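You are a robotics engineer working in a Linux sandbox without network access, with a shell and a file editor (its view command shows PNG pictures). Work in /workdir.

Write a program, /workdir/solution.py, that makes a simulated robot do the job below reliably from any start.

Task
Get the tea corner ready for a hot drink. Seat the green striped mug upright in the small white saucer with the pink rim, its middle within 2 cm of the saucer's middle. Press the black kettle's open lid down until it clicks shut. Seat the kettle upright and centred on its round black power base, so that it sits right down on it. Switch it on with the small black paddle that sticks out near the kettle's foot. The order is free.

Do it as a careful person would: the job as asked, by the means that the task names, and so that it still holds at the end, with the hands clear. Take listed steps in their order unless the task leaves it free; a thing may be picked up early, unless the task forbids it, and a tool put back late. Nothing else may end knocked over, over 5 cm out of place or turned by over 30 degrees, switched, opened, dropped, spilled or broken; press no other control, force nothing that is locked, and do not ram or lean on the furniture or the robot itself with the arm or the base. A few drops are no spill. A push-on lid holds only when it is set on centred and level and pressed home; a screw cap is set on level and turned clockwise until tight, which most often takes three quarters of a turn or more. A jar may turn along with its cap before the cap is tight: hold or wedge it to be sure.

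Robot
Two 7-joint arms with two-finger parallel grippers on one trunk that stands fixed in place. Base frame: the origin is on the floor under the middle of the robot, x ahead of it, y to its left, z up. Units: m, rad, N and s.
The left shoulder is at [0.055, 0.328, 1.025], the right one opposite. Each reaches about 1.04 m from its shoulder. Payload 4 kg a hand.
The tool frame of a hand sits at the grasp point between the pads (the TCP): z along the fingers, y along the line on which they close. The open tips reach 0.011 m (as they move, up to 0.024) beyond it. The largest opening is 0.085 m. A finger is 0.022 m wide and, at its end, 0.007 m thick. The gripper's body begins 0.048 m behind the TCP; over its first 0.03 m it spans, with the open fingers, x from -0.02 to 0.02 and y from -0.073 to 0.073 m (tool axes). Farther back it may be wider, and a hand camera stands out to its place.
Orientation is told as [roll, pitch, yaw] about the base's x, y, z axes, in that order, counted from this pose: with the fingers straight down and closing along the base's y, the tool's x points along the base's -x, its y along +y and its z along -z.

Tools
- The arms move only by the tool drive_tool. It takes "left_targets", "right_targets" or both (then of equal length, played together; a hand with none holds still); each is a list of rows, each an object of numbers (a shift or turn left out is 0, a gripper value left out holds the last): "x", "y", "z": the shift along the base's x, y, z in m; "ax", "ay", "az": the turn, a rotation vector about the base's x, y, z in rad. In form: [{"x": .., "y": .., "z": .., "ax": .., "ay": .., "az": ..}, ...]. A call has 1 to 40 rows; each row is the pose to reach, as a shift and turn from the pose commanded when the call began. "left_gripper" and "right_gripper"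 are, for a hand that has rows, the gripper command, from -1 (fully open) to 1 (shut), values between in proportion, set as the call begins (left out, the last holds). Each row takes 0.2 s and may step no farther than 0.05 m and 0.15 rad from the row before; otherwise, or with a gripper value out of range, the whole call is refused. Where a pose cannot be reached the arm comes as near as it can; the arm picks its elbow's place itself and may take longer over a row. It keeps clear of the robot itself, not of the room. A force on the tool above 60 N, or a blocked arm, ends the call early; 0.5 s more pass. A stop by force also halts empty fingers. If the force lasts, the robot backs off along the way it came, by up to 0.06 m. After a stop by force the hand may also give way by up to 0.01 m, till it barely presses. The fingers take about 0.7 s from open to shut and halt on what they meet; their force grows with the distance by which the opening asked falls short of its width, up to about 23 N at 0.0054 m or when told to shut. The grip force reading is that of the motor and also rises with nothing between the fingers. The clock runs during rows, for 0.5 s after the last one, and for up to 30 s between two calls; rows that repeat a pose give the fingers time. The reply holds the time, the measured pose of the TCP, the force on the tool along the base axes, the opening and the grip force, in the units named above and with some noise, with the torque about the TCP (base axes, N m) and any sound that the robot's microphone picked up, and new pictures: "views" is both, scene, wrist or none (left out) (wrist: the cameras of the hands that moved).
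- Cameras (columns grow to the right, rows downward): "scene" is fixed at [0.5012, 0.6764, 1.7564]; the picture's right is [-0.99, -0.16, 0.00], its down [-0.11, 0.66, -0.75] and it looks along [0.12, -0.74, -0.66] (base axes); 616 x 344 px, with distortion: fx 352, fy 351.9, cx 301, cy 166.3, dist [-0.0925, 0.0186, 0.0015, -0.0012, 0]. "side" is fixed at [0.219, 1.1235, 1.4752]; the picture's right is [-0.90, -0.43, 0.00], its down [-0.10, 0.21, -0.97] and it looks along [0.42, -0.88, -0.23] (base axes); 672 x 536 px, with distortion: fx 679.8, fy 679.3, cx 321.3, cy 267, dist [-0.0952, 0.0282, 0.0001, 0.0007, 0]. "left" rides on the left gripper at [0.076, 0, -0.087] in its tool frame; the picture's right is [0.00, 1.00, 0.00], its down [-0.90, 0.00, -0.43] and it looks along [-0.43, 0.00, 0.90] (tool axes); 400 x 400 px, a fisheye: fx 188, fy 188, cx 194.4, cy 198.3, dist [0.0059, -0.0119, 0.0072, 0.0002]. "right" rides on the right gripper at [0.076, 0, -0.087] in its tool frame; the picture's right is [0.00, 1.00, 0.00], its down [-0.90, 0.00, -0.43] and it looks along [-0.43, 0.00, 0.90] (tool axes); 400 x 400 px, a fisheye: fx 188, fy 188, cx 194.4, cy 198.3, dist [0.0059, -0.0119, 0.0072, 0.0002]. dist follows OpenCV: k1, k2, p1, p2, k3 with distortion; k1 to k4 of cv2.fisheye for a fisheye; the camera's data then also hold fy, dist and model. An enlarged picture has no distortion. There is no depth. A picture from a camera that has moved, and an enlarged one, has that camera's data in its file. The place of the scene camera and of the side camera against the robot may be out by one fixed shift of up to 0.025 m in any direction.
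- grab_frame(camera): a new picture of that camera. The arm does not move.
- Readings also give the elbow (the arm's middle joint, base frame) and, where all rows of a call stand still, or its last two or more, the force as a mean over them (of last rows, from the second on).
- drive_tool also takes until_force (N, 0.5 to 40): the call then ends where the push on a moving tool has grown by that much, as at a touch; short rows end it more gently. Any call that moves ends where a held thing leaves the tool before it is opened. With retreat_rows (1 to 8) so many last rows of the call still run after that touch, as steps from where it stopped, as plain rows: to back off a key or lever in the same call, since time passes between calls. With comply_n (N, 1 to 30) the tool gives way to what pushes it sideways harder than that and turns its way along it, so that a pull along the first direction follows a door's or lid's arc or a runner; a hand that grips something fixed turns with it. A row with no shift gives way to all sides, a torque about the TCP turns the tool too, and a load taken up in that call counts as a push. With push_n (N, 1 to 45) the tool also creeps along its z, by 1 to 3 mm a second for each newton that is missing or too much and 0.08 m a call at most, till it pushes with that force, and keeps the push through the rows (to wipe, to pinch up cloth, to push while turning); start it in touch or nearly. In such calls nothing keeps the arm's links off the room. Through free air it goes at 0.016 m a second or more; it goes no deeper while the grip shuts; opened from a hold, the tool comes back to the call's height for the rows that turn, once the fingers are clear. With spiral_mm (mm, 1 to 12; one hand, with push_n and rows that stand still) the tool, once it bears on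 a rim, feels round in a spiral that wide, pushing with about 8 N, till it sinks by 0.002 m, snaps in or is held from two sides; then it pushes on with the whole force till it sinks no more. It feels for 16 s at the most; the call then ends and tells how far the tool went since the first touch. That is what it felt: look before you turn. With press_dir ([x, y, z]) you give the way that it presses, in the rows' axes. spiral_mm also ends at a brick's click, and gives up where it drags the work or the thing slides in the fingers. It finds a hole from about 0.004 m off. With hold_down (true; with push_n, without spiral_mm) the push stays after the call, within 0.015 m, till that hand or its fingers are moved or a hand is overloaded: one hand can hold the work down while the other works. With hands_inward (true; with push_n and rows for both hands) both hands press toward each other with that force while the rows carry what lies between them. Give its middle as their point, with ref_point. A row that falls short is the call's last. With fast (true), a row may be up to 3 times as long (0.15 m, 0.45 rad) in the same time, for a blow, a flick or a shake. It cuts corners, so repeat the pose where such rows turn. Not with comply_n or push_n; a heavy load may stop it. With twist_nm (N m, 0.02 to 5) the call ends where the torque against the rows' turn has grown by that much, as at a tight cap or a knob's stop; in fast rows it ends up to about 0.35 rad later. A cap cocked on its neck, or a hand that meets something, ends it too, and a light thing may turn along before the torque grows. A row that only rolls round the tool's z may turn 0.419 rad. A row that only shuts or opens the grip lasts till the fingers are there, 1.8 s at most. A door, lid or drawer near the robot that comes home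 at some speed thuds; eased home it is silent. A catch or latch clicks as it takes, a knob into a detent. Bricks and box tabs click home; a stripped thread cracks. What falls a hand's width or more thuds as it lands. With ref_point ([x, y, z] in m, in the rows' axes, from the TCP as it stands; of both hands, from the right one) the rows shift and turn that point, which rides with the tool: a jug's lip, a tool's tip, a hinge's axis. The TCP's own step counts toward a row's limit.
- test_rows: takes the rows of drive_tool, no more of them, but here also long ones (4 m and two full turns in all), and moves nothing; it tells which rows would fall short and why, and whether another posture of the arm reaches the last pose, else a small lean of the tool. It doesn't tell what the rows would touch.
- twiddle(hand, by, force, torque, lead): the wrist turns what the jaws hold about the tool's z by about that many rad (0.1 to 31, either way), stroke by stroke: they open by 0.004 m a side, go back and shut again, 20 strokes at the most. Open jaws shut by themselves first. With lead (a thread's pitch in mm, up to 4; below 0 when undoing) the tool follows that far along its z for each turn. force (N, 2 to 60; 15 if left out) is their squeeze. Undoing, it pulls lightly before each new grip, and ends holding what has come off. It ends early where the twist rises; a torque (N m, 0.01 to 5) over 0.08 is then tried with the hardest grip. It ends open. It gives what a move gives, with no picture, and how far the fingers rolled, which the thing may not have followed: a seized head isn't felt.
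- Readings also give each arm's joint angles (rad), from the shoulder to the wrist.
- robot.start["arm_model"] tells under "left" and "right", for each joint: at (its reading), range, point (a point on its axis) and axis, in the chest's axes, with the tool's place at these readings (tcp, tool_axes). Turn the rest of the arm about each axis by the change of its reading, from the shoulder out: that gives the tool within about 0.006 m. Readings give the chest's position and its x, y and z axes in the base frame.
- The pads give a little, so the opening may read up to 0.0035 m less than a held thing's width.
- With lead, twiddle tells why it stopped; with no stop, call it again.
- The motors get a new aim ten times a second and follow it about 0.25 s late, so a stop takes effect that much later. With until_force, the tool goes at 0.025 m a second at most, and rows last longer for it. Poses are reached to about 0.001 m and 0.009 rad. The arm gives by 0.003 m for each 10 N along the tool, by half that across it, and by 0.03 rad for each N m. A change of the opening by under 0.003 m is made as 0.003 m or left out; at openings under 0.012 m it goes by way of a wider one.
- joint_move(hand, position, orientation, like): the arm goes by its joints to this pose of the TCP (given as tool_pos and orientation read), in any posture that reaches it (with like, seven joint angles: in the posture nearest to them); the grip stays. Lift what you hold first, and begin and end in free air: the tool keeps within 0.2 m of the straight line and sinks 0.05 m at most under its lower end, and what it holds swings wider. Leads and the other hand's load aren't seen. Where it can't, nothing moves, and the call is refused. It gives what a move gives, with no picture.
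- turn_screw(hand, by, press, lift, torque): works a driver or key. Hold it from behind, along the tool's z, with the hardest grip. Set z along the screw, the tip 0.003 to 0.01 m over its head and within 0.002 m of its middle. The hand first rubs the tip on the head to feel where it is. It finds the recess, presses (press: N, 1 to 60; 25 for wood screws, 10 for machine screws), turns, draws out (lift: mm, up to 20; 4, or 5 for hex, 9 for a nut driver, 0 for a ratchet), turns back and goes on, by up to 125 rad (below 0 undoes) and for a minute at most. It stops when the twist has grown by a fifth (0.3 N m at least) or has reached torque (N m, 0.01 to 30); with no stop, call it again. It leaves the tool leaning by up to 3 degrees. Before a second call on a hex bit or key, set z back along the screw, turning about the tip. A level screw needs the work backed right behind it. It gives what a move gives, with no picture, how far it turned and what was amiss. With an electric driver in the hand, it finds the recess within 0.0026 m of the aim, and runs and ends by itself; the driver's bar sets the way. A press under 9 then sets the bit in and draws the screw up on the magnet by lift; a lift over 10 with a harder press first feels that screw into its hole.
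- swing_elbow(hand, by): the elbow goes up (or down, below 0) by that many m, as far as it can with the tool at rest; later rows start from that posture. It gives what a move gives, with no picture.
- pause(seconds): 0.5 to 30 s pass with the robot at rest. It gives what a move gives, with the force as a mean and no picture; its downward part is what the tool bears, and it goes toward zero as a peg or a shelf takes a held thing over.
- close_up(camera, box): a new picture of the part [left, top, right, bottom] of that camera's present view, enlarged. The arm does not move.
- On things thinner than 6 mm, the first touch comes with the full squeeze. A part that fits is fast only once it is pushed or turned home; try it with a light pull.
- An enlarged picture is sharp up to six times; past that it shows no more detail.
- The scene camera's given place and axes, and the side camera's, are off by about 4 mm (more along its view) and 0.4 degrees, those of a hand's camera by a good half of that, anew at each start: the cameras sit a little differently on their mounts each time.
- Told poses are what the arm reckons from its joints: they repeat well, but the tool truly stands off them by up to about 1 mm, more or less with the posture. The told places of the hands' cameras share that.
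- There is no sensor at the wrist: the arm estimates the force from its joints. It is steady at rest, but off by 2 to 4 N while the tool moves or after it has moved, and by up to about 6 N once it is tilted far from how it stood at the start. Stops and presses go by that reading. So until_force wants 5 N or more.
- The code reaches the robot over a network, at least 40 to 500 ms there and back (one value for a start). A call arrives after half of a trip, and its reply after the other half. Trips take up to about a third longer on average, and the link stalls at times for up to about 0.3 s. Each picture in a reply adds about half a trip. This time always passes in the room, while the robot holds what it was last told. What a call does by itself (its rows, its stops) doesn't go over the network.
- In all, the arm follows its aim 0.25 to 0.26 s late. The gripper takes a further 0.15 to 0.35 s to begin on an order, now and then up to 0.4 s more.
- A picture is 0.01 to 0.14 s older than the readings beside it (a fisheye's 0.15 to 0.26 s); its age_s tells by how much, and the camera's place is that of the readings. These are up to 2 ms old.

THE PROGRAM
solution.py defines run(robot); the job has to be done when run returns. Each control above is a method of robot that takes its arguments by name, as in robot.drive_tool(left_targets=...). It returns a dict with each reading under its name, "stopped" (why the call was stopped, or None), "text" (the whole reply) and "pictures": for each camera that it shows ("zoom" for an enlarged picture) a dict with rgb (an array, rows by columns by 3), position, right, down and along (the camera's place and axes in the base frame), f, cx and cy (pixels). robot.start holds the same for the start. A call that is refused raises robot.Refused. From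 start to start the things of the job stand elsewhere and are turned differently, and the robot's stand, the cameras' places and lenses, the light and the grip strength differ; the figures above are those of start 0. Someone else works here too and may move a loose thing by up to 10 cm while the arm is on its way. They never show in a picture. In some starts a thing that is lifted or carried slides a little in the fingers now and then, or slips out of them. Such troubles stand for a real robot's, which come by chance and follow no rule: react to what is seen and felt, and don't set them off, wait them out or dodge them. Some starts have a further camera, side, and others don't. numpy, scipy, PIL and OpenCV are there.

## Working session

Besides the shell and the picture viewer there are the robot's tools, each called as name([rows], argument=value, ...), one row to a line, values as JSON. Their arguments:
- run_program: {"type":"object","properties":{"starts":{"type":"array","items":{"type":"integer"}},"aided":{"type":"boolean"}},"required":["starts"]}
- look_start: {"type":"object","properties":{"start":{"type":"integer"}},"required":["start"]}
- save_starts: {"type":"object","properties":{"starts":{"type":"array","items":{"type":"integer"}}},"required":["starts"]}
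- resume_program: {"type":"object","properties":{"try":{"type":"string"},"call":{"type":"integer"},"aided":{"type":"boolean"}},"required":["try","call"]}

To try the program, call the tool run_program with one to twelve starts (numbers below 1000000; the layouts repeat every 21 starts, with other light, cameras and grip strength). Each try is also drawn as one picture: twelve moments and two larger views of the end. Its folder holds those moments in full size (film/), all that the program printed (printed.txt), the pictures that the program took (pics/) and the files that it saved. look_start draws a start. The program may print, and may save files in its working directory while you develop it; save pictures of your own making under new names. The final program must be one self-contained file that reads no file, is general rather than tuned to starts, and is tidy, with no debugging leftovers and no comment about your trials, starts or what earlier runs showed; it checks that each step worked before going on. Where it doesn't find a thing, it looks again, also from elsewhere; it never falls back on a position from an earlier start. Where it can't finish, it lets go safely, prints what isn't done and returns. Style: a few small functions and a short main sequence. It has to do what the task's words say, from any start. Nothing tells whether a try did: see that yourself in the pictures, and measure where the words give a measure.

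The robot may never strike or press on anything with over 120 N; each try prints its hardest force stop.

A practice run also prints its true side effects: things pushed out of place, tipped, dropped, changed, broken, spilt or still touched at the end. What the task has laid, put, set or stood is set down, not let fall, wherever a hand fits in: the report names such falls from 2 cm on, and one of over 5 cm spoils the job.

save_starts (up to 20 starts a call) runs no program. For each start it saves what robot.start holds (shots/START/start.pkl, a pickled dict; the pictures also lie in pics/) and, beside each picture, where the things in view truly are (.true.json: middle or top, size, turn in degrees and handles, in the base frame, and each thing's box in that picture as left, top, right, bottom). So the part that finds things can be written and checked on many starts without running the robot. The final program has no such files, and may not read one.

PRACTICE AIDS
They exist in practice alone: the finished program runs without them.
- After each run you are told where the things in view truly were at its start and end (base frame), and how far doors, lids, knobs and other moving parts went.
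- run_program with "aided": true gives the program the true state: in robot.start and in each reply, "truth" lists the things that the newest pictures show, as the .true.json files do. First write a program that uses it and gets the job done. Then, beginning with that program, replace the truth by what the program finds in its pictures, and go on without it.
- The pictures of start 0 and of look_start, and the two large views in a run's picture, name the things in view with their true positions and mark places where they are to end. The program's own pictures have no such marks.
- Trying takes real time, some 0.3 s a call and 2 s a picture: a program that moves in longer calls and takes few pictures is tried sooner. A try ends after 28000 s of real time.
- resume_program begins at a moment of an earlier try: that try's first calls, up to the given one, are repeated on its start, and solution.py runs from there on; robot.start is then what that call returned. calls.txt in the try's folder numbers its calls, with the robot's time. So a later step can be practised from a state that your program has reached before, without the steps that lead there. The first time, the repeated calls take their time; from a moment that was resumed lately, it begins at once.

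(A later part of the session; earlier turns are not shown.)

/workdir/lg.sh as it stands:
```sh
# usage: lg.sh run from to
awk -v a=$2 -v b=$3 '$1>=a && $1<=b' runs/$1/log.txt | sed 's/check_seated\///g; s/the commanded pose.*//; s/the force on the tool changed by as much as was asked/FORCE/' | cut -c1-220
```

run_program(starts=[48,52,53,56,44,47], aided=true)

```text
start 48: the program ran to its end; ended at 248 s after 152 calls; force stops 0; side effects: none; picture: runs/017_start48/film.png
truly, at the start (base frame, m): green mug middle [0.626, 0.3, 0.993], turned 180.0 degrees; rose saucer middle [0.625, 0.013, 0.955], turned -176.0 degrees; kettle lid middle [0.579, -0.131, 1.209], turned to 81.9 degrees (shut 0.0, open 82.0); kettle middle [0.601, -0.13, 1.047], turned -180.0 degrees; kettle base top [0.674, -0.331, 0.962], turned 115.0 degrees; kettle switch middle [0.577, -0.037, 0.967], turned to -0.0 degrees (shut 0.0, open 14.0); kettle base middle [0.674, -0.331, 0.956], turned -175.0 degrees
truly, at the end (base frame, m): green mug middle [0.613, 0.028, 1.0], turned 129.0 degrees; rose saucer middle [0.625, 0.014, 0.955], turned -176.0 degrees; kettle lid middle [0.669, -0.328, 1.17], turned to -0.0 degrees (shut 0.0, open 82.0); kettle middle [0.645, -0.319, 1.063], turned 161.0 degrees; kettle switch middle [0.653, -0.225, 0.974], turned to 14.0 degrees (shut 0.0, open 14.0); kettle base middle [0.674, -0.331, 0.956], turned -175.0 degrees
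truly, parts that move: kettle lid turns from 0 (shut) to 82 (open) degrees: 81.9 at the start, -0 to 81.9 on the way, -0 at the end; kettle switch turns from 0 (shut) to 14 (open) degrees: -0 at the start, -0 to 14 on the way, 14 at the end; pull-out table slides from 0 (shut) to 340 (open) mm: 0 at the start, 0 to 0 on the way, 0 at the end; egg cup drawer slides from 0 (shut) to 350 (open) mm: 0 at the start, 0 to 0 on the way, 0 at the end; odds drawer slides from 0 (shut) to 350 (open) mm: 0 at the start, 0 to 0 on the way, 0 at the end; bread bin lid turns from 0 (shut) to 78 (open) degrees: -0 at the start, -0 to -0 on the way, -0 at the end; cutlery drawer slides from 0 (shut) to 350 (open) mm: 0 at the start, 0 to 0 on the way, 0 at the end; tea box lid turns from 0 (shut) to 92 (open) degrees: -0 at the start, -0 to -0 on the way, -0 at the end
The tea corner is ready.

start 52: the program ran to its end; ended at 426 s after 303 calls; force stops 0; side effects: none; picture: runs/017_start52/film.png
truly, at the start (base frame, m): green mug middle [0.639, 0.234, 0.993], turned 180.0 degrees; rose saucer middle [0.64, 0.066, 0.955], turned 13.0 degrees; kettle lid middle [0.589, -0.089, 1.209], turned to 81.9 degrees (shut 0.0, open 82.0); kettle middle [0.611, -0.088, 1.047], turned 179.0 degrees; kettle base top [0.672, -0.322, 0.962], turned -10.0 degrees; kettle switch middle [0.588, 0.005, 0.967], turned to -0.0 degrees (shut 0.0, open 14.0); kettle base middle [0.672, -0.322, 0.956], turned 60.0 degrees
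truly, at the end (base frame, m): green mug middle [0.628, 0.081, 1.0], turned 128.0 degrees; rose saucer middle [0.64, 0.067, 0.955], turned 13.0 degrees; kettle lid middle [0.668, -0.324, 1.17], turned to -0.0 degrees (shut 0.0, open 82.0); kettle middle [0.645, -0.314, 1.063], turned 157.0 degrees; kettle base top [0.672, -0.322, 0.962], turned -10.0 degrees; kettle switch middle [0.659, -0.22, 0.974], turned to 14.0 degrees (shut 0.0, open 14.0); kettle base middle [0.672, -0.322, 0.956], turned 60.0 degrees
truly, parts that move: kettle lid turns from 0 (shut) to 82 (open) degrees: 81.9 at the start, -0 to 81.9 on the way, -0 at the end; kettle switch turns from 0 (shut) to 14 (open) degrees: -0 at the start, -0 to 14 on the way, 14 at the end; pull-out table slides from 0 (shut) to 340 (open) mm: 0 at the start, 0 to 0 on the way, 0 at the end; egg cup drawer slides from 0 (shut) to 350 (open) mm: 0 at the start, 0 to 0 on the way, 0 at the end; odds drawer slides from 0 (shut) to 350 (open) mm: 0 at the start, 0 to 0 on the way, 0 at the end; tea box lid turns from 0 (shut) to 92 (open) degrees: -0 at the start, -0 to -0 on the way, -0 at the end
Switch the kettle on: the paddle did not stay down, so the kettle is to be seated anew.
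The tea corner is ready.

start 53: the program ran to its end; ended at 311 s after 169 calls; force stops 0; side effects: none; picture: runs/017_start53/film.png
truly, at the start (base frame, m): green mug middle [0.632, 0.259, 0.993], turned 180.0 degrees; rose saucer middle [0.675, 0.098, 0.955], turned 82.0 degrees; kettle lid middle [0.628, -0.11, 1.209], turned to 81.9 degrees (shut 0.0, open 82.0); kettle middle [0.649, -0.103, 1.047], turned -163.0 degrees; kettle base top [0.839, -0.343, 0.962], turned -168.0 degrees; kettle switch middle [0.599, -0.021, 0.967], turned to -0.0 degrees (shut 0.0, open 14.0)
truly, at the end (base frame, m): green mug middle [0.658, 0.106, 1.0], turned 153.0 degrees; rose saucer middle [0.675, 0.098, 0.955], turned 82.0 degrees; kettle lid middle [0.842, -0.349, 1.17], turned to -0.0 degrees (shut 0.0, open 82.0); kettle middle [0.818, -0.343, 1.064], turned 168.0 degrees; kettle base top [0.842, -0.346, 0.962], turned -168.0 degrees; kettle switch middle [0.813, -0.247, 0.983], turned to 0.0 degrees (shut 0.0, open 14.0)
truly, parts that move: kettle lid turns from 0 (shut) to 82 (open) degrees: 81.9 at the start, -0 to 81.9 on the way, -0 at the end; kettle switch turns from 0 (shut) to 14 (open) degrees: -0 at the start, -0 to 14 on the way, 0 at the end; pull-out table slides from 0 (shut) to 340 (open) mm: 0 at the start, 0 to 0 on the way, 0 at the end; egg cup drawer slides from 0 (shut) to 350 (open) mm: 0 at the start, 0 to 0 on the way, 0 at the end; odds drawer slides from 0 (shut) to 350 (open) mm: 0 at the start, 0 to 0 on the way, 0 at the end; tea box lid turns from 0 (shut) to 92 (open) degrees: -0 at the start, -0 to -0 on the way, -0 at the end; left microwave door turns from 0 (shut) to 100 (open) degrees: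 0 at the start, 0 to 0 on the way, 0 at the end
The tea corner is ready.

start 56: the program ran to its end; ended at 246 s after 158 calls; force stops 0; side effects: none; picture: runs/017_start56/film.png
truly, at the start (base frame, m): green mug middle [0.564, 0.38, 0.993], turned 180.0 degrees; rose saucer middle [0.666, 0.087, 0.955], turned -14.0 degrees; kettle lid middle [0.625, -0.072, 1.209], turned to 81.9 degrees (shut 0.0, open 82.0); kettle middle [0.647, -0.072, 1.047], turned 179.0 degrees; kettle base top [0.673, -0.36, 0.962], turned -116.0 degrees; kettle switch middle [0.625, 0.021, 0.967], turned to -0.0 degrees (shut 0.0, open 14.0); kettle base middle [0.673, -0.36, 0.956], turned -46.0 degrees
truly, at the end (base frame, m): green mug middle [0.651, 0.098, 1.0], turned 144.0 degrees; rose saucer middle [0.666, 0.087, 0.955], turned -14.0 degrees; kettle lid middle [0.67, -0.36, 1.17], turned to -0.0 degrees (shut 0.0, open 82.0); kettle middle [0.647, -0.351, 1.063], turned 161.0 degrees; kettle switch middle [0.654, -0.256, 0.974], turned to 14.0 degrees (shut 0.0, open 14.0); kettle base middle [0.673, -0.36, 0.956], turned -46.0 degrees
truly, parts that move: kettle lid turns from 0 (shut) to 82 (open) degrees: 81.9 at the start, -0 to 81.9 on the way, -0 at the end; kettle switch turns from 0 (shut) to 14 (open) degrees: -0 at the start, -0 to 14 on the way, 14 at the end; pull-out table slides from 0 (shut) to 340 (open) mm: 0 at the start, 0 to 0 on the way, 0 at the end; egg cup drawer slides from 0 (shut) to 350 (open) mm: 0 at the start, 0 to 0 on the way, 0 at the end; odds drawer slides from 0 (shut) to 350 (open) mm: 0 at the start, 0 to 0 on the way, 0 at the end; tea box lid turns from 0 (shut) to 92 (open) degrees: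 -0 at the start, -0 to -0 on the way, -0 at the end; bread bin lid turns from 0 (shut) to 78 (open) degrees: -0 at the start, -0 to -0 on the way, -0 at the end; cutlery drawer slides from 0 (shut) to 350 (open) mm: 0 at the start, 0 to 0 on the way, 0 at the end
The tea corner is ready.

start 44: the program ran to its end; ended at 650 s after 389 calls; force stops 0; side effects: none; picture: runs/017_start44/film.png
truly, at the start (base frame, m): green mug middle [0.641, 0.311, 0.993], turned 180.0 degrees; rose saucer middle [0.853, 0.232, 0.955], turned -128.0 degrees; kettle lid middle [0.747, -0.023, 1.209], turned to 81.9 degrees (shut 0.0, open 82.0); kettle middle [0.769, -0.021, 1.047], turned -175.0 degrees; kettle base top [0.814, -0.31, 0.962], turned -11.0 degrees; kettle switch middle [0.736, 0.07, 0.967], turned to -0.0 degrees (shut 0.0, open 14.0)
truly, at the end (base frame, m): green mug middle [0.84, 0.24, 1.0], turned 144.0 degrees; rose saucer middle [0.853, 0.232, 0.955], turned -128.0 degrees; kettle lid middle [0.813, -0.307, 1.17], turned to -0.0 degrees (shut 0.0, open 82.0); kettle middle [0.789, -0.298, 1.063], turned 162.0 degrees; kettle base top [0.814, -0.31, 0.962], turned -11.0 degrees; kettle switch middle [0.795, -0.203, 0.974], turned to 14.0 degrees (shut 0.0, open 14.0)
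truly, parts that move: kettle lid turns from 0 (shut) to 82 (open) degrees: 81.9 at the start, -0 to 81.9 on the way, -0 at the end; kettle switch turns from 0 (shut) to 14 (open) degrees: -0 at the start, -0 to 14 on the way, 14 at the end; pull-out table slides from 0 (shut) to 340 (open) mm: 0 at the start, 0 to 0 on the way, 0 at the end; tea box lid turns from 0 (shut) to 92 (open) degrees: -0 at the start, -0 to -0 on the way, -0 at the end; egg cup drawer slides from 0 (shut) to 350 (open) mm: 0 at the start, 0 to 0 on the way, 0 at the end; odds drawer slides from 0 (shut) to 350 (open) mm: 0 at the start, 0 to 0 on the way, 0 at the end; left microwave door turns from 0 (shut) to 100 (open) degrees: 0 at the start, 0 to 0 on the way, 0 at the end; bread bin lid turns from 0 (shut) to 78 (open) degrees: -0 at the start, -0 to -0 on the way, -0 at the end
Seat the kettle on its base: the kettle does not stand in the middle of the power base.
Seat the kettle on its base: the kettle is not seen in the hand.
Seat the kettle on its base: the kettle could not be centred over the base.
The tea corner is ready.

start 47: the program ran to its end; ended at 233 s after 152 calls; force stops 0; side effects: none; picture: runs/017_start47/film.png
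truly, at the start (base frame, m): green mug middle [0.684, 0.24, 0.993], turned 180.0 degrees; rose saucer middle [0.808, -0.042, 0.955], turned 62.0 degrees; kettle lid middle [0.563, -0.038, 1.209], turned to 81.9 degrees (shut 0.0, open 82.0); kettle middle [0.574, -0.018, 1.047], turned -120.0 degrees; kettle base top [0.643, -0.28, 0.962], turned -111.0 degrees; kettle switch middle [0.481, 0.007, 0.967], turned to -0.0 degrees (shut 0.0, open 14.0); kettle base middle [0.643, -0.28, 0.956], turned -41.0 degrees
truly, at the end (base frame, m): green mug middle [0.793, -0.031, 1.0], turned 145.0 degrees; rose saucer middle [0.808, -0.042, 0.955], turned 62.0 degrees; kettle lid middle [0.642, -0.283, 1.17], turned to -0.0 degrees (shut 0.0, open 82.0); kettle middle [0.625, -0.302, 1.063], turned -131.0 degrees; kettle base top [0.643, -0.28, 0.962], turned -111.0 degrees; kettle switch middle [0.54, -0.26, 0.974], turned to 14.0 degrees (shut 0.0, open 14.0); kettle base middle [0.643, -0.28, 0.956], turned -41.0 degrees
truly, parts that move: kettle lid turns from 0 (shut) to 82 (open) degrees: 81.9 at the start, -0 to 81.9 on the way, -0 at the end; kettle switch turns from 0 (shut) to 14 (open) degrees: -0 at the start, -0 to 14 on the way, 14 at the end; pull-out table slides from 0 (shut) to 340 (open) mm: 0 at the start, 0 to 0 on the way, 0 at the end; egg cup drawer slides from 0 (shut) to 350 (open) mm: 0 at the start, 0 to 0 on the way, 0 at the end; odds drawer slides from 0 (shut) to 350 (open) mm: 0 at the start, 0 to 0 on the way, 0 at the end; tea box lid turns from 0 (shut) to 92 (open) degrees: -0 at the start, -0 to -0 on the way, -0 at the end; strip lamp switch turns from 0 (shut) to 18 (open) degrees: 0 at the start, 0 to 0 on the way, 0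 at the end
Seat the mug in the saucer: the left hand was held up (out of reach).
The tea corner is ready.
```

```bash
cd /workdir && sh lg.sh 017_start53 70 320 | cut -c1-190
```

```text
70 #30 r d press [ 0.676 -0.096  1.207] F [ 1. -1.  8.] gap 0.0000 q [ 0.4  0.3 -0.   1.3  0.1  0.8 -0.2] 
72 #31 r d press [ 0.676 -0.096  1.206] F [ 3. -0. 12.] gap 0.0000 q [ 0.4  0.3 -0.   1.3  0.1  0.7 -0.2] ['heard: click']
74 #32 r d press [ 0.675 -0.096  1.224] F [-1. -3. -2.] gap 0.0000 q [ 0.4  0.3 -0.   1.2  0.1  0.8 -0.1] 
75 #33 r d shut_lid [ 0.634 -0.108  1.297] F [ 0. -0. -2.] gap 0.0000 q [ 0.4  0.2 -0.   1.1  0.1  1.1 -0.1] 
81 #34 r j travel [ 0.419 -0.45   1.265] F [-1. -1. -2.] gap 0.0000 q [-0.9 -0.1  0.2  1.7 -0.9  1.6  1.6] 
83 #35 r d travel [ 0.421 -0.45   1.265] F [ 0. -0. -2.] gap 0.0852 q [-0.9 -0.1  0.2  1.7 -1.   1.6  1.6] 
83 STEP seat_kettle
83   V find near #37 kettle [ 0.677 -0.095  0.945] yaw -164 lean 0.0 m 0.70z 0.54z ERR [ 0. -0.  0.] [ 0.  0. -1.]
83   V find wide #39 power base [ 0.832 -0.345  0.945] yaw 150 lean 0.0 m 0.00 0.75 ERR [-7. -2.  0.]
83   V find near #41 power base [ 0.827 -0.348  0.945] yaw -65 lean 0.0 m 0.07z 0.80z ERR [-12.  -5.   0.]
103 #42 r j travel [ 0.534 -0.234  1.244] F [-2.  0. -2.] gap 0.0852 q [-0.6  0.8 -0.8  0.9  2.4 -1.9 -0.9] 
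105 #43 r d travel [ 0.594 -0.22   1.091] F [ 1. -1. -2.] gap 0.0619 q [-0.5  1.1 -0.7  0.9  2.5 -1.8 -0.7] 
105   V approach near #45 kettle [ 0.677 -0.097  0.945] yaw -163 lean 0.0 m 0.67z 0.81 ERR [ 0. -2.  0.] [ 0.  0. -0.]
109 #46 r d approach [ 0.583 -0.187  1.082] F [-0.  0. -2.] gap 0.0619 q [-0.5  1.1 -0.7  1.   2.5 -1.7 -0.7] 
109   V approach near #48 kettle [ 0.677 -0.097  0.945] yaw -164 lean 0.0 m 0.63z 0.78 ERR [ 0. -3.  0.] [ 0.  0. -1.]
114 #49 r d seat_kettle [ 0.567 -0.13   1.07 ] F [-0.  1. -1.] gap 0.0619 q [-0.5  1.  -0.8  1.2  2.5 -1.5 -0.6] 
116 #50 r d grasp [ 0.566 -0.13   1.07 ] F [-2. -0. -3.] gap 0.0396 q [-0.5  1.  -0.8  1.2  2.5 -1.5 -0.7] 
118 #51 r d carry [ 0.567 -0.13   1.112] F [  0.  -1. -16.] gap 0.0396 q [-0.5  1.  -0.8  1.1  2.4 -1.6 -0.7] 
118   V held #53 kettle [ 0.683 -0.096  0.992] yaw -164 lean 3.5 m 0.65z 0.29 ERR [ 2. -2. -0.] [-0. -1. -1.]
123 #54 r d carry [ 0.614 -0.192  1.113] F [  0.  -2. -16.] gap 0.0391 q [-0.6  1.  -0.7  1.1  2.4 -1.5 -0.7] 
123   V held #56 kettle [ 0.732 -0.186  0.99 ] yaw -179 lean 1.9 m 0.70z 0.24 ERR [-1. -4. -1.] [-0.  0. -3.]
129 #57 r d carry [ 0.718 -0.313  1.113] F [  0.   1. -16.] gap 0.0391 q [-0.7  1.  -0.7  1.   2.3 -1.4 -0.8] 
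132 #58 l j travel [ 0.697 -0.05   1.244] F [-0.  1.  1.] gap 0.0852 q [ 0.1  0.6 -0.1  1.1 -1.2  1.   1.5] 
134 #59 l d travel [ 0.724 -0.066  1.166] F [ 1. -1.  0.] gap 0.0852 q [ 0.1  0.7 -0.2  1.1 -1.3  0.9  1.7] 
134   V held #61 kettle [ 0.83  -0.347  0.988] yaw 161 lean 0.8 m 0.55z 0.27 ERR [ 2. -1. -0.] [-0. -1. -1.]
134   V spot near #63 power base [ 0.839 -0.341  0.945] yaw -12 lean 0.0 m 0.65z 0.00z ERR [0. 2. 0.]
139 #64 r d carry [ 0.73  -0.304  1.101] F [  1.   0. -16.] gap 0.0391 q [-0.7  1.  -0.6  0.9  2.3 -1.4 -0.8] 
139   V held #66 kettle [ 0.84  -0.337  0.974] yaw 161 lean 0.2 m 0.55z 0.27 ERR [-0.  1. -1.] [-0.  0. -1.]
139   V spot near #68 power base [ 0.839 -0.34   0.945] yaw -40 lean 0.0 m 0.72z 0.00z ERR [-0.  3.  0.]
143 #69 r d carry [ 0.73  -0.304  1.101] F [  1.  -2. -15.] gap 0.0391 q [-0.7  1.  -0.6  1.   2.3 -1.3 -0.8] 
147 #70 r d seat_kettle [ 0.729 -0.304  1.086] F [-1. -0. -8.] gap 0.0389 q [-0.7  1.  -0.7  1.   2.3 -1.3 -0.8] ["stopped in row 12 (right hand): FORCE; 
150 #71 r d let_go [ 0.728 -0.302  1.089] F [-2.  1. -4.] gap 0.0628 q [-0.7  1.  -0.7  1.   2.3 -1.3 -0.8] 
153 #72 r d let_go [ 0.697 -0.406  1.108] F [ 0.  1. -3.] gap 0.0631 q [-0.8  1.1 -0.6  0.8  2.3 -1.6 -0.9] 
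153   V find near #74 kettle [ 0.84  -0.339  0.961] yaw 162 lean 0.0 m 0.56z 0.78 ERR [0. 1. 0.] [0. 0. 1.]
153   V lean #74 kettle [ 0.841 -0.34   0.96 ] yaw 161 lean 0.7 m 0.57z 0.79 ERR [ 1.  0. -1.] [-0. -1.  0.]
153   V check_seated near #76 power base [ 0.837 -0.343  0.945] yaw -134 lean 0.0 m 0.60z 0.33z ERR [-2.  0.  0.]
153   V check_seated wide #78 power base [ 0.838 -0.341  0.945] yaw -126 lean 0.0 m 0.55 0.32 ERR [-1.  2.  0.]
153   V check_seated near #80 power base [ 0.837 -0.345  0.945] yaw -148 lean 0.0 m 0.48z 0.33z ERR [-2. -2.  0.]
153   SEATED kettle off 1.6 lean 0.0 TRUE off 2.6 z 16.0 lean 0.0
161 #81 r d clear_hands [ 0.667 -0.5    1.128] F [ 0. -1. -3.] gap 0.0631 q [-0.9  1.1 -0.6  0.5  2.3 -1.8 -1. ] 
162 #82 l d travel [ 0.697 -0.048  1.243] F [ 2. -1. -0.] gap 0.0852 q [ 0.1  0.6 -0.2  1.1 -1.2  1.   1.5] 
166 #83 l j travel [0.419 0.45  1.266] F [-0. -3.  1.] gap 0.0852 q [-0.9 -0.1  0.1  1.7 -1.   1.6  1.6] 
167 #84 l d travel [0.421 0.45  1.264] F [-0. -2.  1.] gap 0.0852 q [-0.9 -0.1  0.1  1.7 -1.   1.6  1.6] 
169 #85 r d travel [ 0.623 -0.486  1.245] F [ 2. -0. -2.] gap 0.0631 q [-0.9  1.  -0.6  0.5  2.3 -1.9 -1.1] 
182 #86 r j travel [ 0.42  -0.449  1.266] F [ 2. -1. -2.] gap 0.0631 q [-1.  -0.1  0.1  1.7 -1.   1.6  1.6] 
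184 #87 r d travel [ 0.42  -0.45   1.264] F [ 1. -2. -2.] gap 0.0852 q [-1.  -0.1  0.1  1.7 -1.   1.6  1.6] 
184 STEP seat_mug
184   V find wide #89 mug [0.653 0.26  0.945] yaw 175 lean 0.0 m 0.49 0.21 ERR [1. 1. 0.] [ 0.  0. -5.] tilt 0
184   V find near #91 mug [0.652 0.259 0.945] yaw 175 lean 0.0 m 0.81z 0.20z ERR [-1. -0.  0.] [ 0.  0. -5.] tilt 0
184   V find wide #93 saucer [0.679 0.099 0.945] yaw 8 lean 0.0 m 0.39 0.16 ERR [4. 1. 0.]
184   V find near #95 saucer [0.673 0.1   0.945] yaw 25 lean 0.0 m 1.00z 0.11z ERR [-2.  2.  0.]
196 #96 l j travel [0.525 0.272 1.245] F [ 0. -3. -1.] gap 0.0852 q [ 0.1 -0.1 -0.1  1.5  0.   1.  -0.1] 
198 #97 l d travel [0.587 0.264 1.089] F [-0. -3.  1.] gap 0.0852 q [ 0.1  0.1 -0.1  1.9  0.1  0.5 -0.2] 
198   V approach near #99 mug [0.652 0.261 0.945] yaw -180 lean 0.0 m 0.85 0.18z ERR [-1.  2.  0.] [0. 0. 0.] tilt 0
198   V lean #99 mug [0.661 0.261 0.942] yaw -180 lean 5.8 m 0.84 0.37z ERR [ 9.  2. -3.] [-0. -6.  0.] tilt 0
202 #100 l d approach [0.614 0.261 1.059] F [-1. -4.  1.] gap 0.0852 q [ 0.2  0.2  0.   1.9  0.3  0.4 -0.4] 
202   V approach near #102 mug [0.652 0.261 0.945] yaw -180 lean 0.0 m 0.80 0.16z ERR [-1.  2.  0.] [0. 0. 0.] tilt 0
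202   V lean #102 mug [0.668 0.263 0.944] yaw -179 lean 11.0 m 0.81 0.23z ERR [16.  4. -1.] [  1. -11.   1.] tilt 0
207 #103 l d seat_mug [0.652 0.262 1.013] F [-0. -3.  0.] gap 0.0852 q [ 0.2  0.3  0.1  1.8  0.3  0.3 -0.4] 
210 #104 l d grasp [0.652 0.262 1.014] F [ 0. -3.  0.] gap 0.0751 q [ 0.2  0.3  0.1  1.8  0.3  0.3 -0.4] 
212 #105 l d carry [0.651 0.262 1.05 ] F [ 1. -3. -3.] gap 0.0751 q [ 0.2  0.3  0.   1.8  0.2  0.4 -0.4] 
212   V held #106 mug [0.652 0.263 0.981] yaw -180 lean 0.0 m 0.67 ERR [-2.  2.  1.] [0. 0. 0.] tilt 0
216 #107 l d carry [0.655 0.239 1.05 ] F [ 0. -2. -1.] gap 0.0751 q [-0.5  0.5 -0.7  1.6 -0.2  0.6  0.8] 
216   V spot near #109 saucer [0.675 0.1   0.945] yaw -175 lean 0.0 m 1.00z 0.08z ERR [0. 2. 0.]
216   V held #110 mug [0.656 0.239 0.981] yaw 142 lean 0.0 m 0.68 ERR [-1.  2. -0.] [ 0.  0. -1.] tilt 0
220 #111 l d carry [0.661 0.189 1.05 ] F [ 0. -2. -2.] gap 0.0751 q [-0.4  0.5 -0.6  1.6 -0.1  0.6  0.6] 
220   V held #112 mug [0.663 0.189 0.98 ] yaw 142 lean 0.0 m 0.69 ERR [ 1.  2. -1.] [ 0.  0. -1.] tilt 0
223 #113 l d carry [0.674 0.1   1.051] F [-1. -3. -1.] gap 0.0751 q [-0.1  0.5 -0.5  1.5 -0.   0.5  0.4] 
223   V held #114 mug [0.675 0.1   0.981] yaw 142 lean 0.0 m 0.66 ERR [ 0.  3. -1.] [ 0.  0. -1.] tilt 0
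226 #115 l d carry [0.673 0.1   1.051] F [-0. -3. -2.] gap 0.0751 q [-0.1  0.5 -0.5  1.5 -0.   0.5  0.4] 
226   V spot near #117 saucer [0.668 0.088 0.945] yaw 177 lean 0.0 m 0.00z 0.92z ERR [ -7. -10.   0.]
226   V held #118 mug [0.675 0.1   0.982] yaw 142 lean 0.0 m 0.66 ERR [ 0.  3. -0.] [ 0.  0. -1.] tilt 0
229 #119 l d carry [0.673 0.1   1.05 ] F [-1. -3. -2.] gap 0.0751 q [-0.1  0.5 -0.5  1.5 -0.   0.5  0.4] 
229   V spot near #121 saucer [0.668 0.088 0.945] yaw -169 lean 0.0 m 0.00z 0.93z ERR [ -7. -10.   0.]
229   V held #122 mug [0.675 0.1   0.981] yaw 142 lean 0.0 m 0.66 ERR [ 0.  3. -1.] [ 0.  0. -1.] tilt 0
233 #123 l d carry [0.673 0.1   1.05 ] F [-1. -3. -2.] gap 0.0751 q [-0.1  0.5 -0.5  1.5 -0.   0.5  0.4] 
233   V held #124 mug [0.675 0.1   0.98 ] yaw 142 lean 0.0 m 0.66 ERR [ 0.  2. -2.] [ 0.  0. -1.] tilt 0
235 #125 l d carry [0.667 0.088 1.051] F [-1. -2. -1.] gap 0.0751 q [-0.   0.5 -0.5  1.5 -0.   0.5  0.4] 
235   V held #126 mug [0.669 0.088 0.981] yaw 142 lean 0.0 m 0.67 ERR [ 0.  2. -2.] [ 0.  0. -1.] tilt 0
237 #127 l d carry [0.666 0.088 1.051] F [-2. -2. -1.] gap 0.0751 q [-0.   0.5 -0.5  1.5 -0.   0.5  0.4] 
237   V spot near #129 saucer [0.668 0.088 0.945] yaw -28 lean 0.0 m 0.00z 0.92z ERR [ -7. -10.   0.]
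242 #130 l d seat_mug [0.666 0.089 1.026] F [ 1. -1.  1.] gap 0.0751 q [-0.   0.5 -0.5  1.6 -0.   0.5  0.4] ["stopped in row 11 (left hand): FORCE; 
244 #131 l d let_go [0.666 0.089 1.026] F [ 1. -1.  2.] gap 0.0852 q [-0.   0.5 -0.5  1.6 -0.   0.5  0.4] 
246 #132 l d let_go [0.61  0.131 1.11 ] F [-0. -2. -1.] gap 0.0852 q [-0.2  0.3 -0.6  1.6 -0.2  0.7  0.5] 
246   V find near #134 mug [0.676 0.099 0.952] yaw 153 lean 0.0 m 0.85 0.23z ERR [-0.  3.  0.] [ 0.  0. -0.] tilt 0
246   V lean #134 mug [0.661 0.107 0.959] yaw 153 lean 9.9 m 0.75 0.16z ERR [-16.  10.   7.] [ 4.  9. -0.] tilt 0
246   V check_seated near #136 saucer [0.675 0.099 0.945] yaw -166 lean 0.0 m 0.59z 0.17z ERR [0. 1. 0.]
246   V check_seated wide #138 saucer [0.577 0.106 0.945] yaw 121 lean 0.0 m 0.13 0.00 ERR [-98.   8.   0.]
246   V check_seated near #140 saucer [0.578 0.104 0.945] yaw 54 lean 0.0 m 0.16z 0.04z ERR [-97.   6.   0.]
246   SEATED mug off 13.6 lean 0.0 TRUE off 1.8 z 7.0 lean 0.0
254 #141 l d clear_hands [0.559 0.17  1.186] F [-2. -2. -1.] gap 0.0852 q [-0.4  0.1 -0.6  1.6 -0.3  0.9  0.6] 
255 #142 l d travel [0.536 0.177 1.246] F [-0. -2. -0.] gap 0.0852 q [-0.4  0.  -0.6  1.4 -0.4  1.1  0.6] 
259 #143 l j travel [0.42  0.45  1.265] F [-0. -3. -0.] gap 0.0852 q [-1.  -0.1  0.1  1.7 -1.   1.6  1.6] 
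260 #144 l d travel [0.42  0.449 1.265] F [-0. -3.  0.] gap 0.0852 q [-1.  -0.1  0.1  1.7 -1.   1.6  1.6] 
260 STEP switch_on
269 #145 r j travel [ 0.701 -0.203  1.245] F [0. 1. 1.] gap 0.0852 q [ 0.5  0.6  0.1  0.6  0.5  1.5 -0.9] 
271 #146 r d travel [ 0.758 -0.193  1.099] F [-2. -1. -0.] gap 0.0000 q [ 0.5  0.7  0.1  0.9  0.5  1.2 -1.1] 
271   V approach near #148 kettle [ 0.837 -0.341  0.961] yaw 161 lean 0.0 m 0.22z 0.58 ERR [-3. -0.  0.] [ 0.  0. -0.]
271   V lean #148 kettle [ 0.837 -0.342  0.959] yaw 160 lean 0.2 m 0.20z 0.60 ERR [-3. -1. -2.] [ 0. -0. -1.]
271   V approach wide #150 kettle [ 0.837 -0.341  0.961] yaw 160 lean 0.0 m 0.31 0.58 ERR [-3. -0.  0.] [ 0.  0. -1.]
271   V approach near #152 kettle [ 0.837 -0.341  0.961] yaw 160 lean 0.0 m 0.22z 0.59 ERR [-3. -0.  0.] [ 0.  0. -1.]
271   V lean #152 kettle [ 0.836 -0.342  0.959] yaw 160 lean 0.2 m 0.20z 0.60 ERR [-3. -1. -2.] [ 0.  0. -1.]
280 #153 r d approach [ 0.779 -0.208  1.068] F [ 2. -2.  1.] gap 0.0000 q [ 0.5  0.8  0.1  0.9  0.5  1.1 -1.1] 
280   V approach near #155 kettle [ 0.84  -0.332  0.961] yaw 165 lean 0.0 m 0.23z 0.56 ERR [1. 9. 0.] [0. 0. 4.]
280   V lean #155 kettle [ 0.838 -0.334  0.948] yaw 173 lean 10.9 m 0.19z 0.69 ERR [ -1.   6. -13.] [-10.   3.  12.]
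284 #156 r d switch_on [ 0.791 -0.221  0.993] F [-0.  2.  4.] gap 0.0000 q [ 0.4  0.8  0.1  1.1  0.7  0.9 -1. ] ['heard: click']
285 #157 r d press [ 0.79  -0.222  0.992] F [-3.  1.  8.] gap 0.0000 q [ 0.4  0.8  0.1  1.1  0.7  0.9 -1. ] 
287 #158 r d press [ 0.79  -0.222  0.991] F [-4.  1. 15.] gap 0.0000 q [ 0.4  0.8  0.1  1.1  0.7  0.9 -1. ] 
288 #159 r d press [ 0.791 -0.221  0.988] F [-4.  2. 15.] gap 0.0000 q [ 0.4  0.8  0.1  1.1  0.7  0.9 -1.1] 
289 #160 r d press [ 0.792 -0.219  0.98 ] F [-4.  2. 13.] gap 0.0000 q [ 0.4  0.8  0.1  1.1  0.7  0.8 -1.1] 
290 #161 r d press [ 0.791 -0.218  0.97 ] F [-2.  2. 10.] gap 0.0000 q [ 0.5  0.8  0.1  1.2  0.7  0.8 -1.1] 
292 #162 r d press [ 0.791 -0.219  0.97 ] F [-6.  2. 17.] gap 0.0000 q [ 0.5  0.8  0.1  1.2  0.7  0.8 -1.1] 
293 #163 r d press [ 0.79  -0.219  0.97 ] F [-8.  2. 21.] gap 0.0000 q [ 0.5  0.8  0.1  1.2  0.7  0.8 -1.1] 
294 #164 r d press [ 0.79  -0.219  0.97 ] F [-11.   1.  28.] gap 0.0000 q [ 0.5  0.8  0.1  1.2  0.7  0.8 -1.1] 
296 #165 r d press [ 0.79  -0.221  1.   ] F [-0.  1.  0.] gap 0.0000 q [ 0.4  0.8  0.1  1.1  0.7  0.9 -1. ] ['heard: click']
299 #166 r d clear_hands [ 0.734 -0.185  1.075] F [ 0. -0.  0.] gap 0.0000 q [ 0.5  0.6  0.1  1.1  0.7  1.1 -1. ] 
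301 #167 r d travel [ 0.668 -0.2    1.245] F [-0.  1.  3.] gap 0.0000 q [ 0.6  0.5  0.1  0.9  0.6  1.4 -0.8] 
309 #168 r j travel [ 0.42  -0.45   1.265] F [ 0. -2. -2.] gap 0.0000 q [-0.9 -0.1  0.1  1.7 -0.9  1.6  1.6] 
311 #169 r d travel [ 0.42  -0.45   1.265] F [ 0. -1. -1.] gap 0.0848 q [-0.9 -0.1  0.1  1.7 -0.9  1.6  1.6] 
311 PRINT The tea corner is ready.
```

View /workdir/runs/017_start53/film.png

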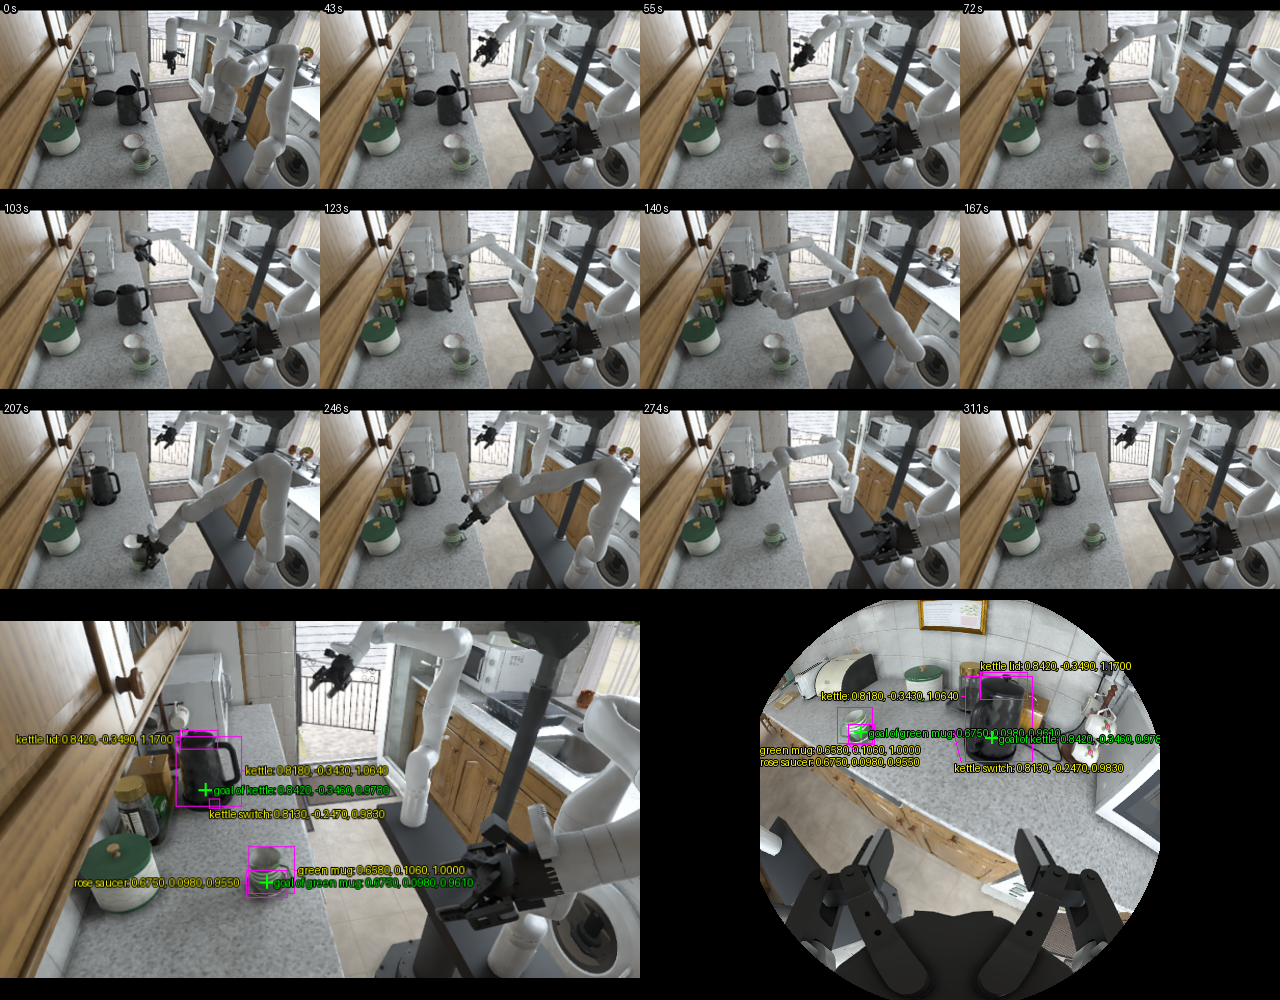

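```bash
cd /workdir && sh lg.sh 017_start52 100 280 | grep -v "travel\|mug\|saucer\| l d " | cut -c1-170
```

```text
102 #49 r d seat_kettle [ 0.524 -0.085  1.07 ] F [ 2. -0. -2.] gap 0.0621 q [-0.7  0.8 -0.9  1.7  2.2 -1.  -0.4] 
105 #50 r d grasp [ 0.524 -0.085  1.07 ] F [ 3. -2. -2.] gap 0.0405 q [-0.7  0.8 -0.9  1.7  2.2 -1.  -0.4] 
107 #51 r d carry [ 0.524 -0.085  1.112] F [  3.  -1. -16.] gap 0.0405 q [-0.7  0.7 -0.9  1.7  2.2 -1.1 -0.5] 
107   V held #53 kettle [ 0.645 -0.084  0.994] yaw -179 lean 3.3 m 0.62z 0.28 ERR [2. 5. 4.] [ 1. -1.  2.]
110 #54 r d carry [ 0.532 -0.124  1.112] F [  4.  -0. -16.] gap 0.0405 q [-0.8  0.7 -0.9  1.7  2.2 -1.1 -0.5] 
110   V held #56 kettle [ 0.65  -0.134  0.993] yaw 175 lean 2.2 m 0.62z 0.27 ERR [0. 4. 3.] [ 2. -0.  1.]
114 #57 r d carry [ 0.567 -0.279  1.111] F [  3.  -0. -15.] gap 0.0399 q [-1.   0.7 -0.8  1.7  2.2 -1.2 -0.5] 
119   V held #61 kettle [ 0.677 -0.303  0.983] yaw 166 lean 1.0 m 0.48z 0.25 ERR [ 3. 13. -2.] [1. 1. 5.]
119   V spot near #63 power base [ 0.672 -0.319  0.945] yaw 63 lean 0.0 m 0.69z 0.00z ERR [0. 3. 0.]
122 #64 r d carry [ 0.564 -0.281  1.1  ] F [  2.  -0. -15.] gap 0.0399 q [-1.1  0.7 -0.8  1.8  2.1 -1.1 -0.4] 
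122   V held #66 kettle [ 0.666 -0.323  0.972] yaw 157 lean 1.6 m 0.43z 0.23 ERR [-2.  9. -3.] [1. 2. 3.]
122   V spot near #68 power base [ 0.671 -0.32   0.945] yaw 4 lean 0.0 m 0.74z 0.00z ERR [-1.  2.  0.]
126 #69 r d carry [ 0.564 -0.282  1.099] F [  3.   0. -14.] gap 0.0399 q [-1.1  0.7 -0.8  1.8  2.1 -1.1 -0.4] 
126   V held #71 kettle [ 0.669 -0.321  0.973] yaw 159 lean 0.8 m 0.42z 0.22 ERR [-3.  8. -4.] [2. 2. 1.]
126   V spot near #73 power base [ 0.671 -0.32   0.945] yaw 125 lean 0.0 m 0.74z 0.00z ERR [-1.  2.  0.]
128 #74 r d carry [ 0.565 -0.282  1.099] F [  2.  -0. -14.] gap 0.0399 q [-1.   0.7 -0.8  1.8  2.1 -1.1 -0.4] 
131 #75 r d seat_kettle [ 0.563 -0.282  1.084] F [ 3. -1. -9.] gap 0.0399 q [-1.   0.7 -0.8  1.8  2.1 -1.1 -0.4] ["stopped in row 11 (right hand): FORCE; 
134 #76 r d let_go [ 0.563 -0.282  1.084] F [ 3. -1. -0.] gap 0.0645 q [-1.   0.7 -0.8  1.8  2.1 -1.1 -0.4] 
136 #77 r d let_go [ 0.522 -0.38   1.108] F [ 4. -0. -2.] gap 0.0645 q [-1.2  0.7 -0.7  1.7  2.3 -1.3 -0.4] 
136   V find near #79 kettle [ 0.671 -0.325  0.961] yaw 156 lean 0.0 m 0.57z 0.72 ERR [1. 2. 0.] [ 0.  0. -1.]
136   V lean #79 kettle [ 0.673 -0.325  0.962] yaw 157 lean 0.9 m 0.57z 0.73 ERR [2. 3. 1.] [ 0. -1. -0.]
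136   V check_seated near #81 power base [ 0.671 -0.321  0.945] yaw -171 lean 0.0 m 0.67z 0.40z ERR [-1.  1.  0.]
136   SEATED kettle off 4.7 lean 0.0 TRUE off 5.5 z 16.0 lean 0.0
140 #82 r d clear_hands [ 0.483 -0.469  1.132] F [ 2. -1. -2.] gap 0.0645 q [-1.3  0.7 -0.7  1.5  2.3 -1.6 -0.5] 
213 STEP switch_on
220   V approach near #133 kettle [ 0.671 -0.326  0.961] yaw 156 lean 0.0 m 0.62 0.43z ERR [1. 1. 0.] [ 0.  0. -1.]
220   V lean #133 kettle [ 0.672 -0.328  0.962] yaw 156 lean 0.5 m 0.62 0.43z ERR [ 1. -1.  1.] [-0. -0. -1.]
220   V approach wide #135 kettle [ 0.67  -0.329  0.961] yaw 155 lean 0.0 m 0.60 0.43 ERR [-1. -2.  0.] [ 0.  0. -2.]
220   V approach near #137 kettle [ 0.671 -0.326  0.961] yaw 156 lean 0.0 m 0.58 0.42z ERR [1. 1. 0.] [ 0.  0. -1.]
220   V lean #137 kettle [ 0.675 -0.327  0.962] yaw 157 lean 2.0 m 0.61 0.41z ERR [4. 0. 1.] [ 0. -2.  0.]
226   V approach near #140 kettle [ 0.67  -0.33   0.961] yaw 154 lean 0.0 m 0.56 0.43z ERR [-1. -3.  0.] [ 0.  0. -3.]
226   V lean #140 kettle [ 0.671 -0.333  0.96 ] yaw 155 lean 2.3 m 0.57 0.44z ERR [-0. -6. -1.] [-2. -0. -2.]
226   V approach wide #142 kettle [ 0.67  -0.33   0.961] yaw 155 lean 0.0 m 0.56 0.43 ERR [-1. -2.  0.] [ 0.  0. -2.]
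226   V approach near #144 kettle [ 0.67  -0.329  0.961] yaw 155 lean 0.0 m 0.56 0.43z ERR [-1. -2.  0.] [ 0.  0. -2.]
226   V lean #144 kettle [ 0.672 -0.304  0.958] yaw 169 lean 6.7 m 0.70 0.25z ERR [ 1. 23. -3.] [ 6. -3. 12.]
232   V approach/find near #147 kettle [ 0.67  -0.328  0.961] yaw 155 lean 0.0 m 0.62 0.42z ERR [-1. -1.  0.] [ 0.  0. -2.]
232   V lean #147 kettle [ 0.67  -0.323  0.955] yaw 161 lean 1.4 m 0.63 0.25z ERR [-1.  4. -6.] [ 1. -0.  4.]
232   V approach/find wide #149 kettle [ 0.671 -0.305  0.945] yaw 176 lean 0.0 m 0.58 0.14 ERR [  1.  22. -16.] [ 0.  0. 19.]
232   V approach/find near #151 kettle [ 0.671 -0.327  0.961] yaw 156 lean 0.0 m 0.62 0.42z ERR [1. 1. 0.] [ 0.  0. -1.]
232   V lean #151 kettle [ 0.677 -0.319  0.961] yaw 159 lean 4.1 m 0.66 0.37z ERR [ 7.  9. -0.] [ 3. -3.  3.]
241   V approach near #156 kettle [ 0.671 -0.327  0.961] yaw 156 lean 0.0 m 0.57 0.42z ERR [0. 1. 0.] [ 0.  0. -1.]
241   V lean #156 kettle [ 0.672 -0.329  0.962] yaw 156 lean 1.2 m 0.58 0.43z ERR [ 1. -2.  1.] [-1. -1. -1.]
241   V approach wide #158 kettle [ 0.669 -0.329  0.961] yaw 155 lean 0.0 m 0.59 0.42 ERR [-1. -2.  0.] [ 0.  0. -2.]
241   V approach near #160 kettle [ 0.67  -0.33   0.961] yaw 155 lean 0.0 m 0.59 0.43z ERR [-1. -2.  0.] [ 0.  0. -2.]
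241   V lean #160 kettle [ 0.676 -0.325  0.962] yaw 158 lean 2.7 m 0.61 0.40z ERR [5. 3. 1.] [ 1. -3.  1.]
248   V approach near #163 kettle [ 0.67  -0.331  0.961] yaw 154 lean 0.0 m 0.57 0.44z ERR [-1. -3.  0.] [ 0.  0. -3.]
248   V lean #163 kettle [ 0.667 -0.342  0.947] yaw 158 lean 8.2 m 0.55 0.36z ERR [ -4. -15. -14.] [-8.  1.  1.]
248   V approach wide #165 kettle [ 0.669 -0.33   0.961] yaw 155 lean 0.0 m 0.57 0.42 ERR [-1. -3.  0.] [ 0.  0. -2.]
248   V approach near #167 kettle [ 0.67  -0.33   0.961] yaw 155 lean 0.0 m 0.57 0.43z ERR [-1. -3.  0.] [ 0.  0. -2.]
248   V lean #167 kettle [ 0.667 -0.307  0.947] yaw 172 lean 5.8 m 0.69 0.27z ERR [ -3.  20. -14.] [-3.  5. 15.]
264 PRINT Switch the kettle on: the paddle did not stay down, so the kettle is to be seated anew.
273 STEP seat_kettle
273   V find near #181 kettle [ 0.67  -0.333  0.961] yaw 152 lean 0.0 m 0.53z 0.46z ERR [-1. -5.  0.] [ 0.  0. -4.]
273   V lean #181 kettle [ 0.675 -0.331  0.961] yaw 154 lean 1.6 m 0.56z 0.47z ERR [ 3. -3. -0.] [-1. -1. -2.]
273   V find wide #183 kettle [ 0.654 -0.269  0.945] yaw -54 lean 0.0 m 0.51 0.28 ERR [-17.  59. -16.] [  0.   0. 150.]
273   V find near #185 kettle [ 0.656 -0.268  0.961] yaw -71 lean 0.0 m 0.42z 0.28z ERR [-16.  60.   0.] [  0.   0. 133.]
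273   V lean #185 kettle [ 0.652 -0.274  0.949] yaw -62 lean 1.4 m 0.47z 0.30z ERR [-19.  54. -12.] [ -2.   1. 142.]
273   V spot near #187 power base [ 0.673 -0.32   0.945] yaw 67 lean 0.0 m 0.60z 0.50z ERR [1. 2. 0.]
273   V spot wide #189 power base [ 0.658 -0.281  0.945] yaw 98 lean 0.0 m 0.43 0.37 ERR [-14.  41.   0.]
273   V spot near #191 power base [ 0.659 -0.283  0.945] yaw -6 lean 0.0 m 0.43z 0.46z ERR [-13.  39.   0.]
```

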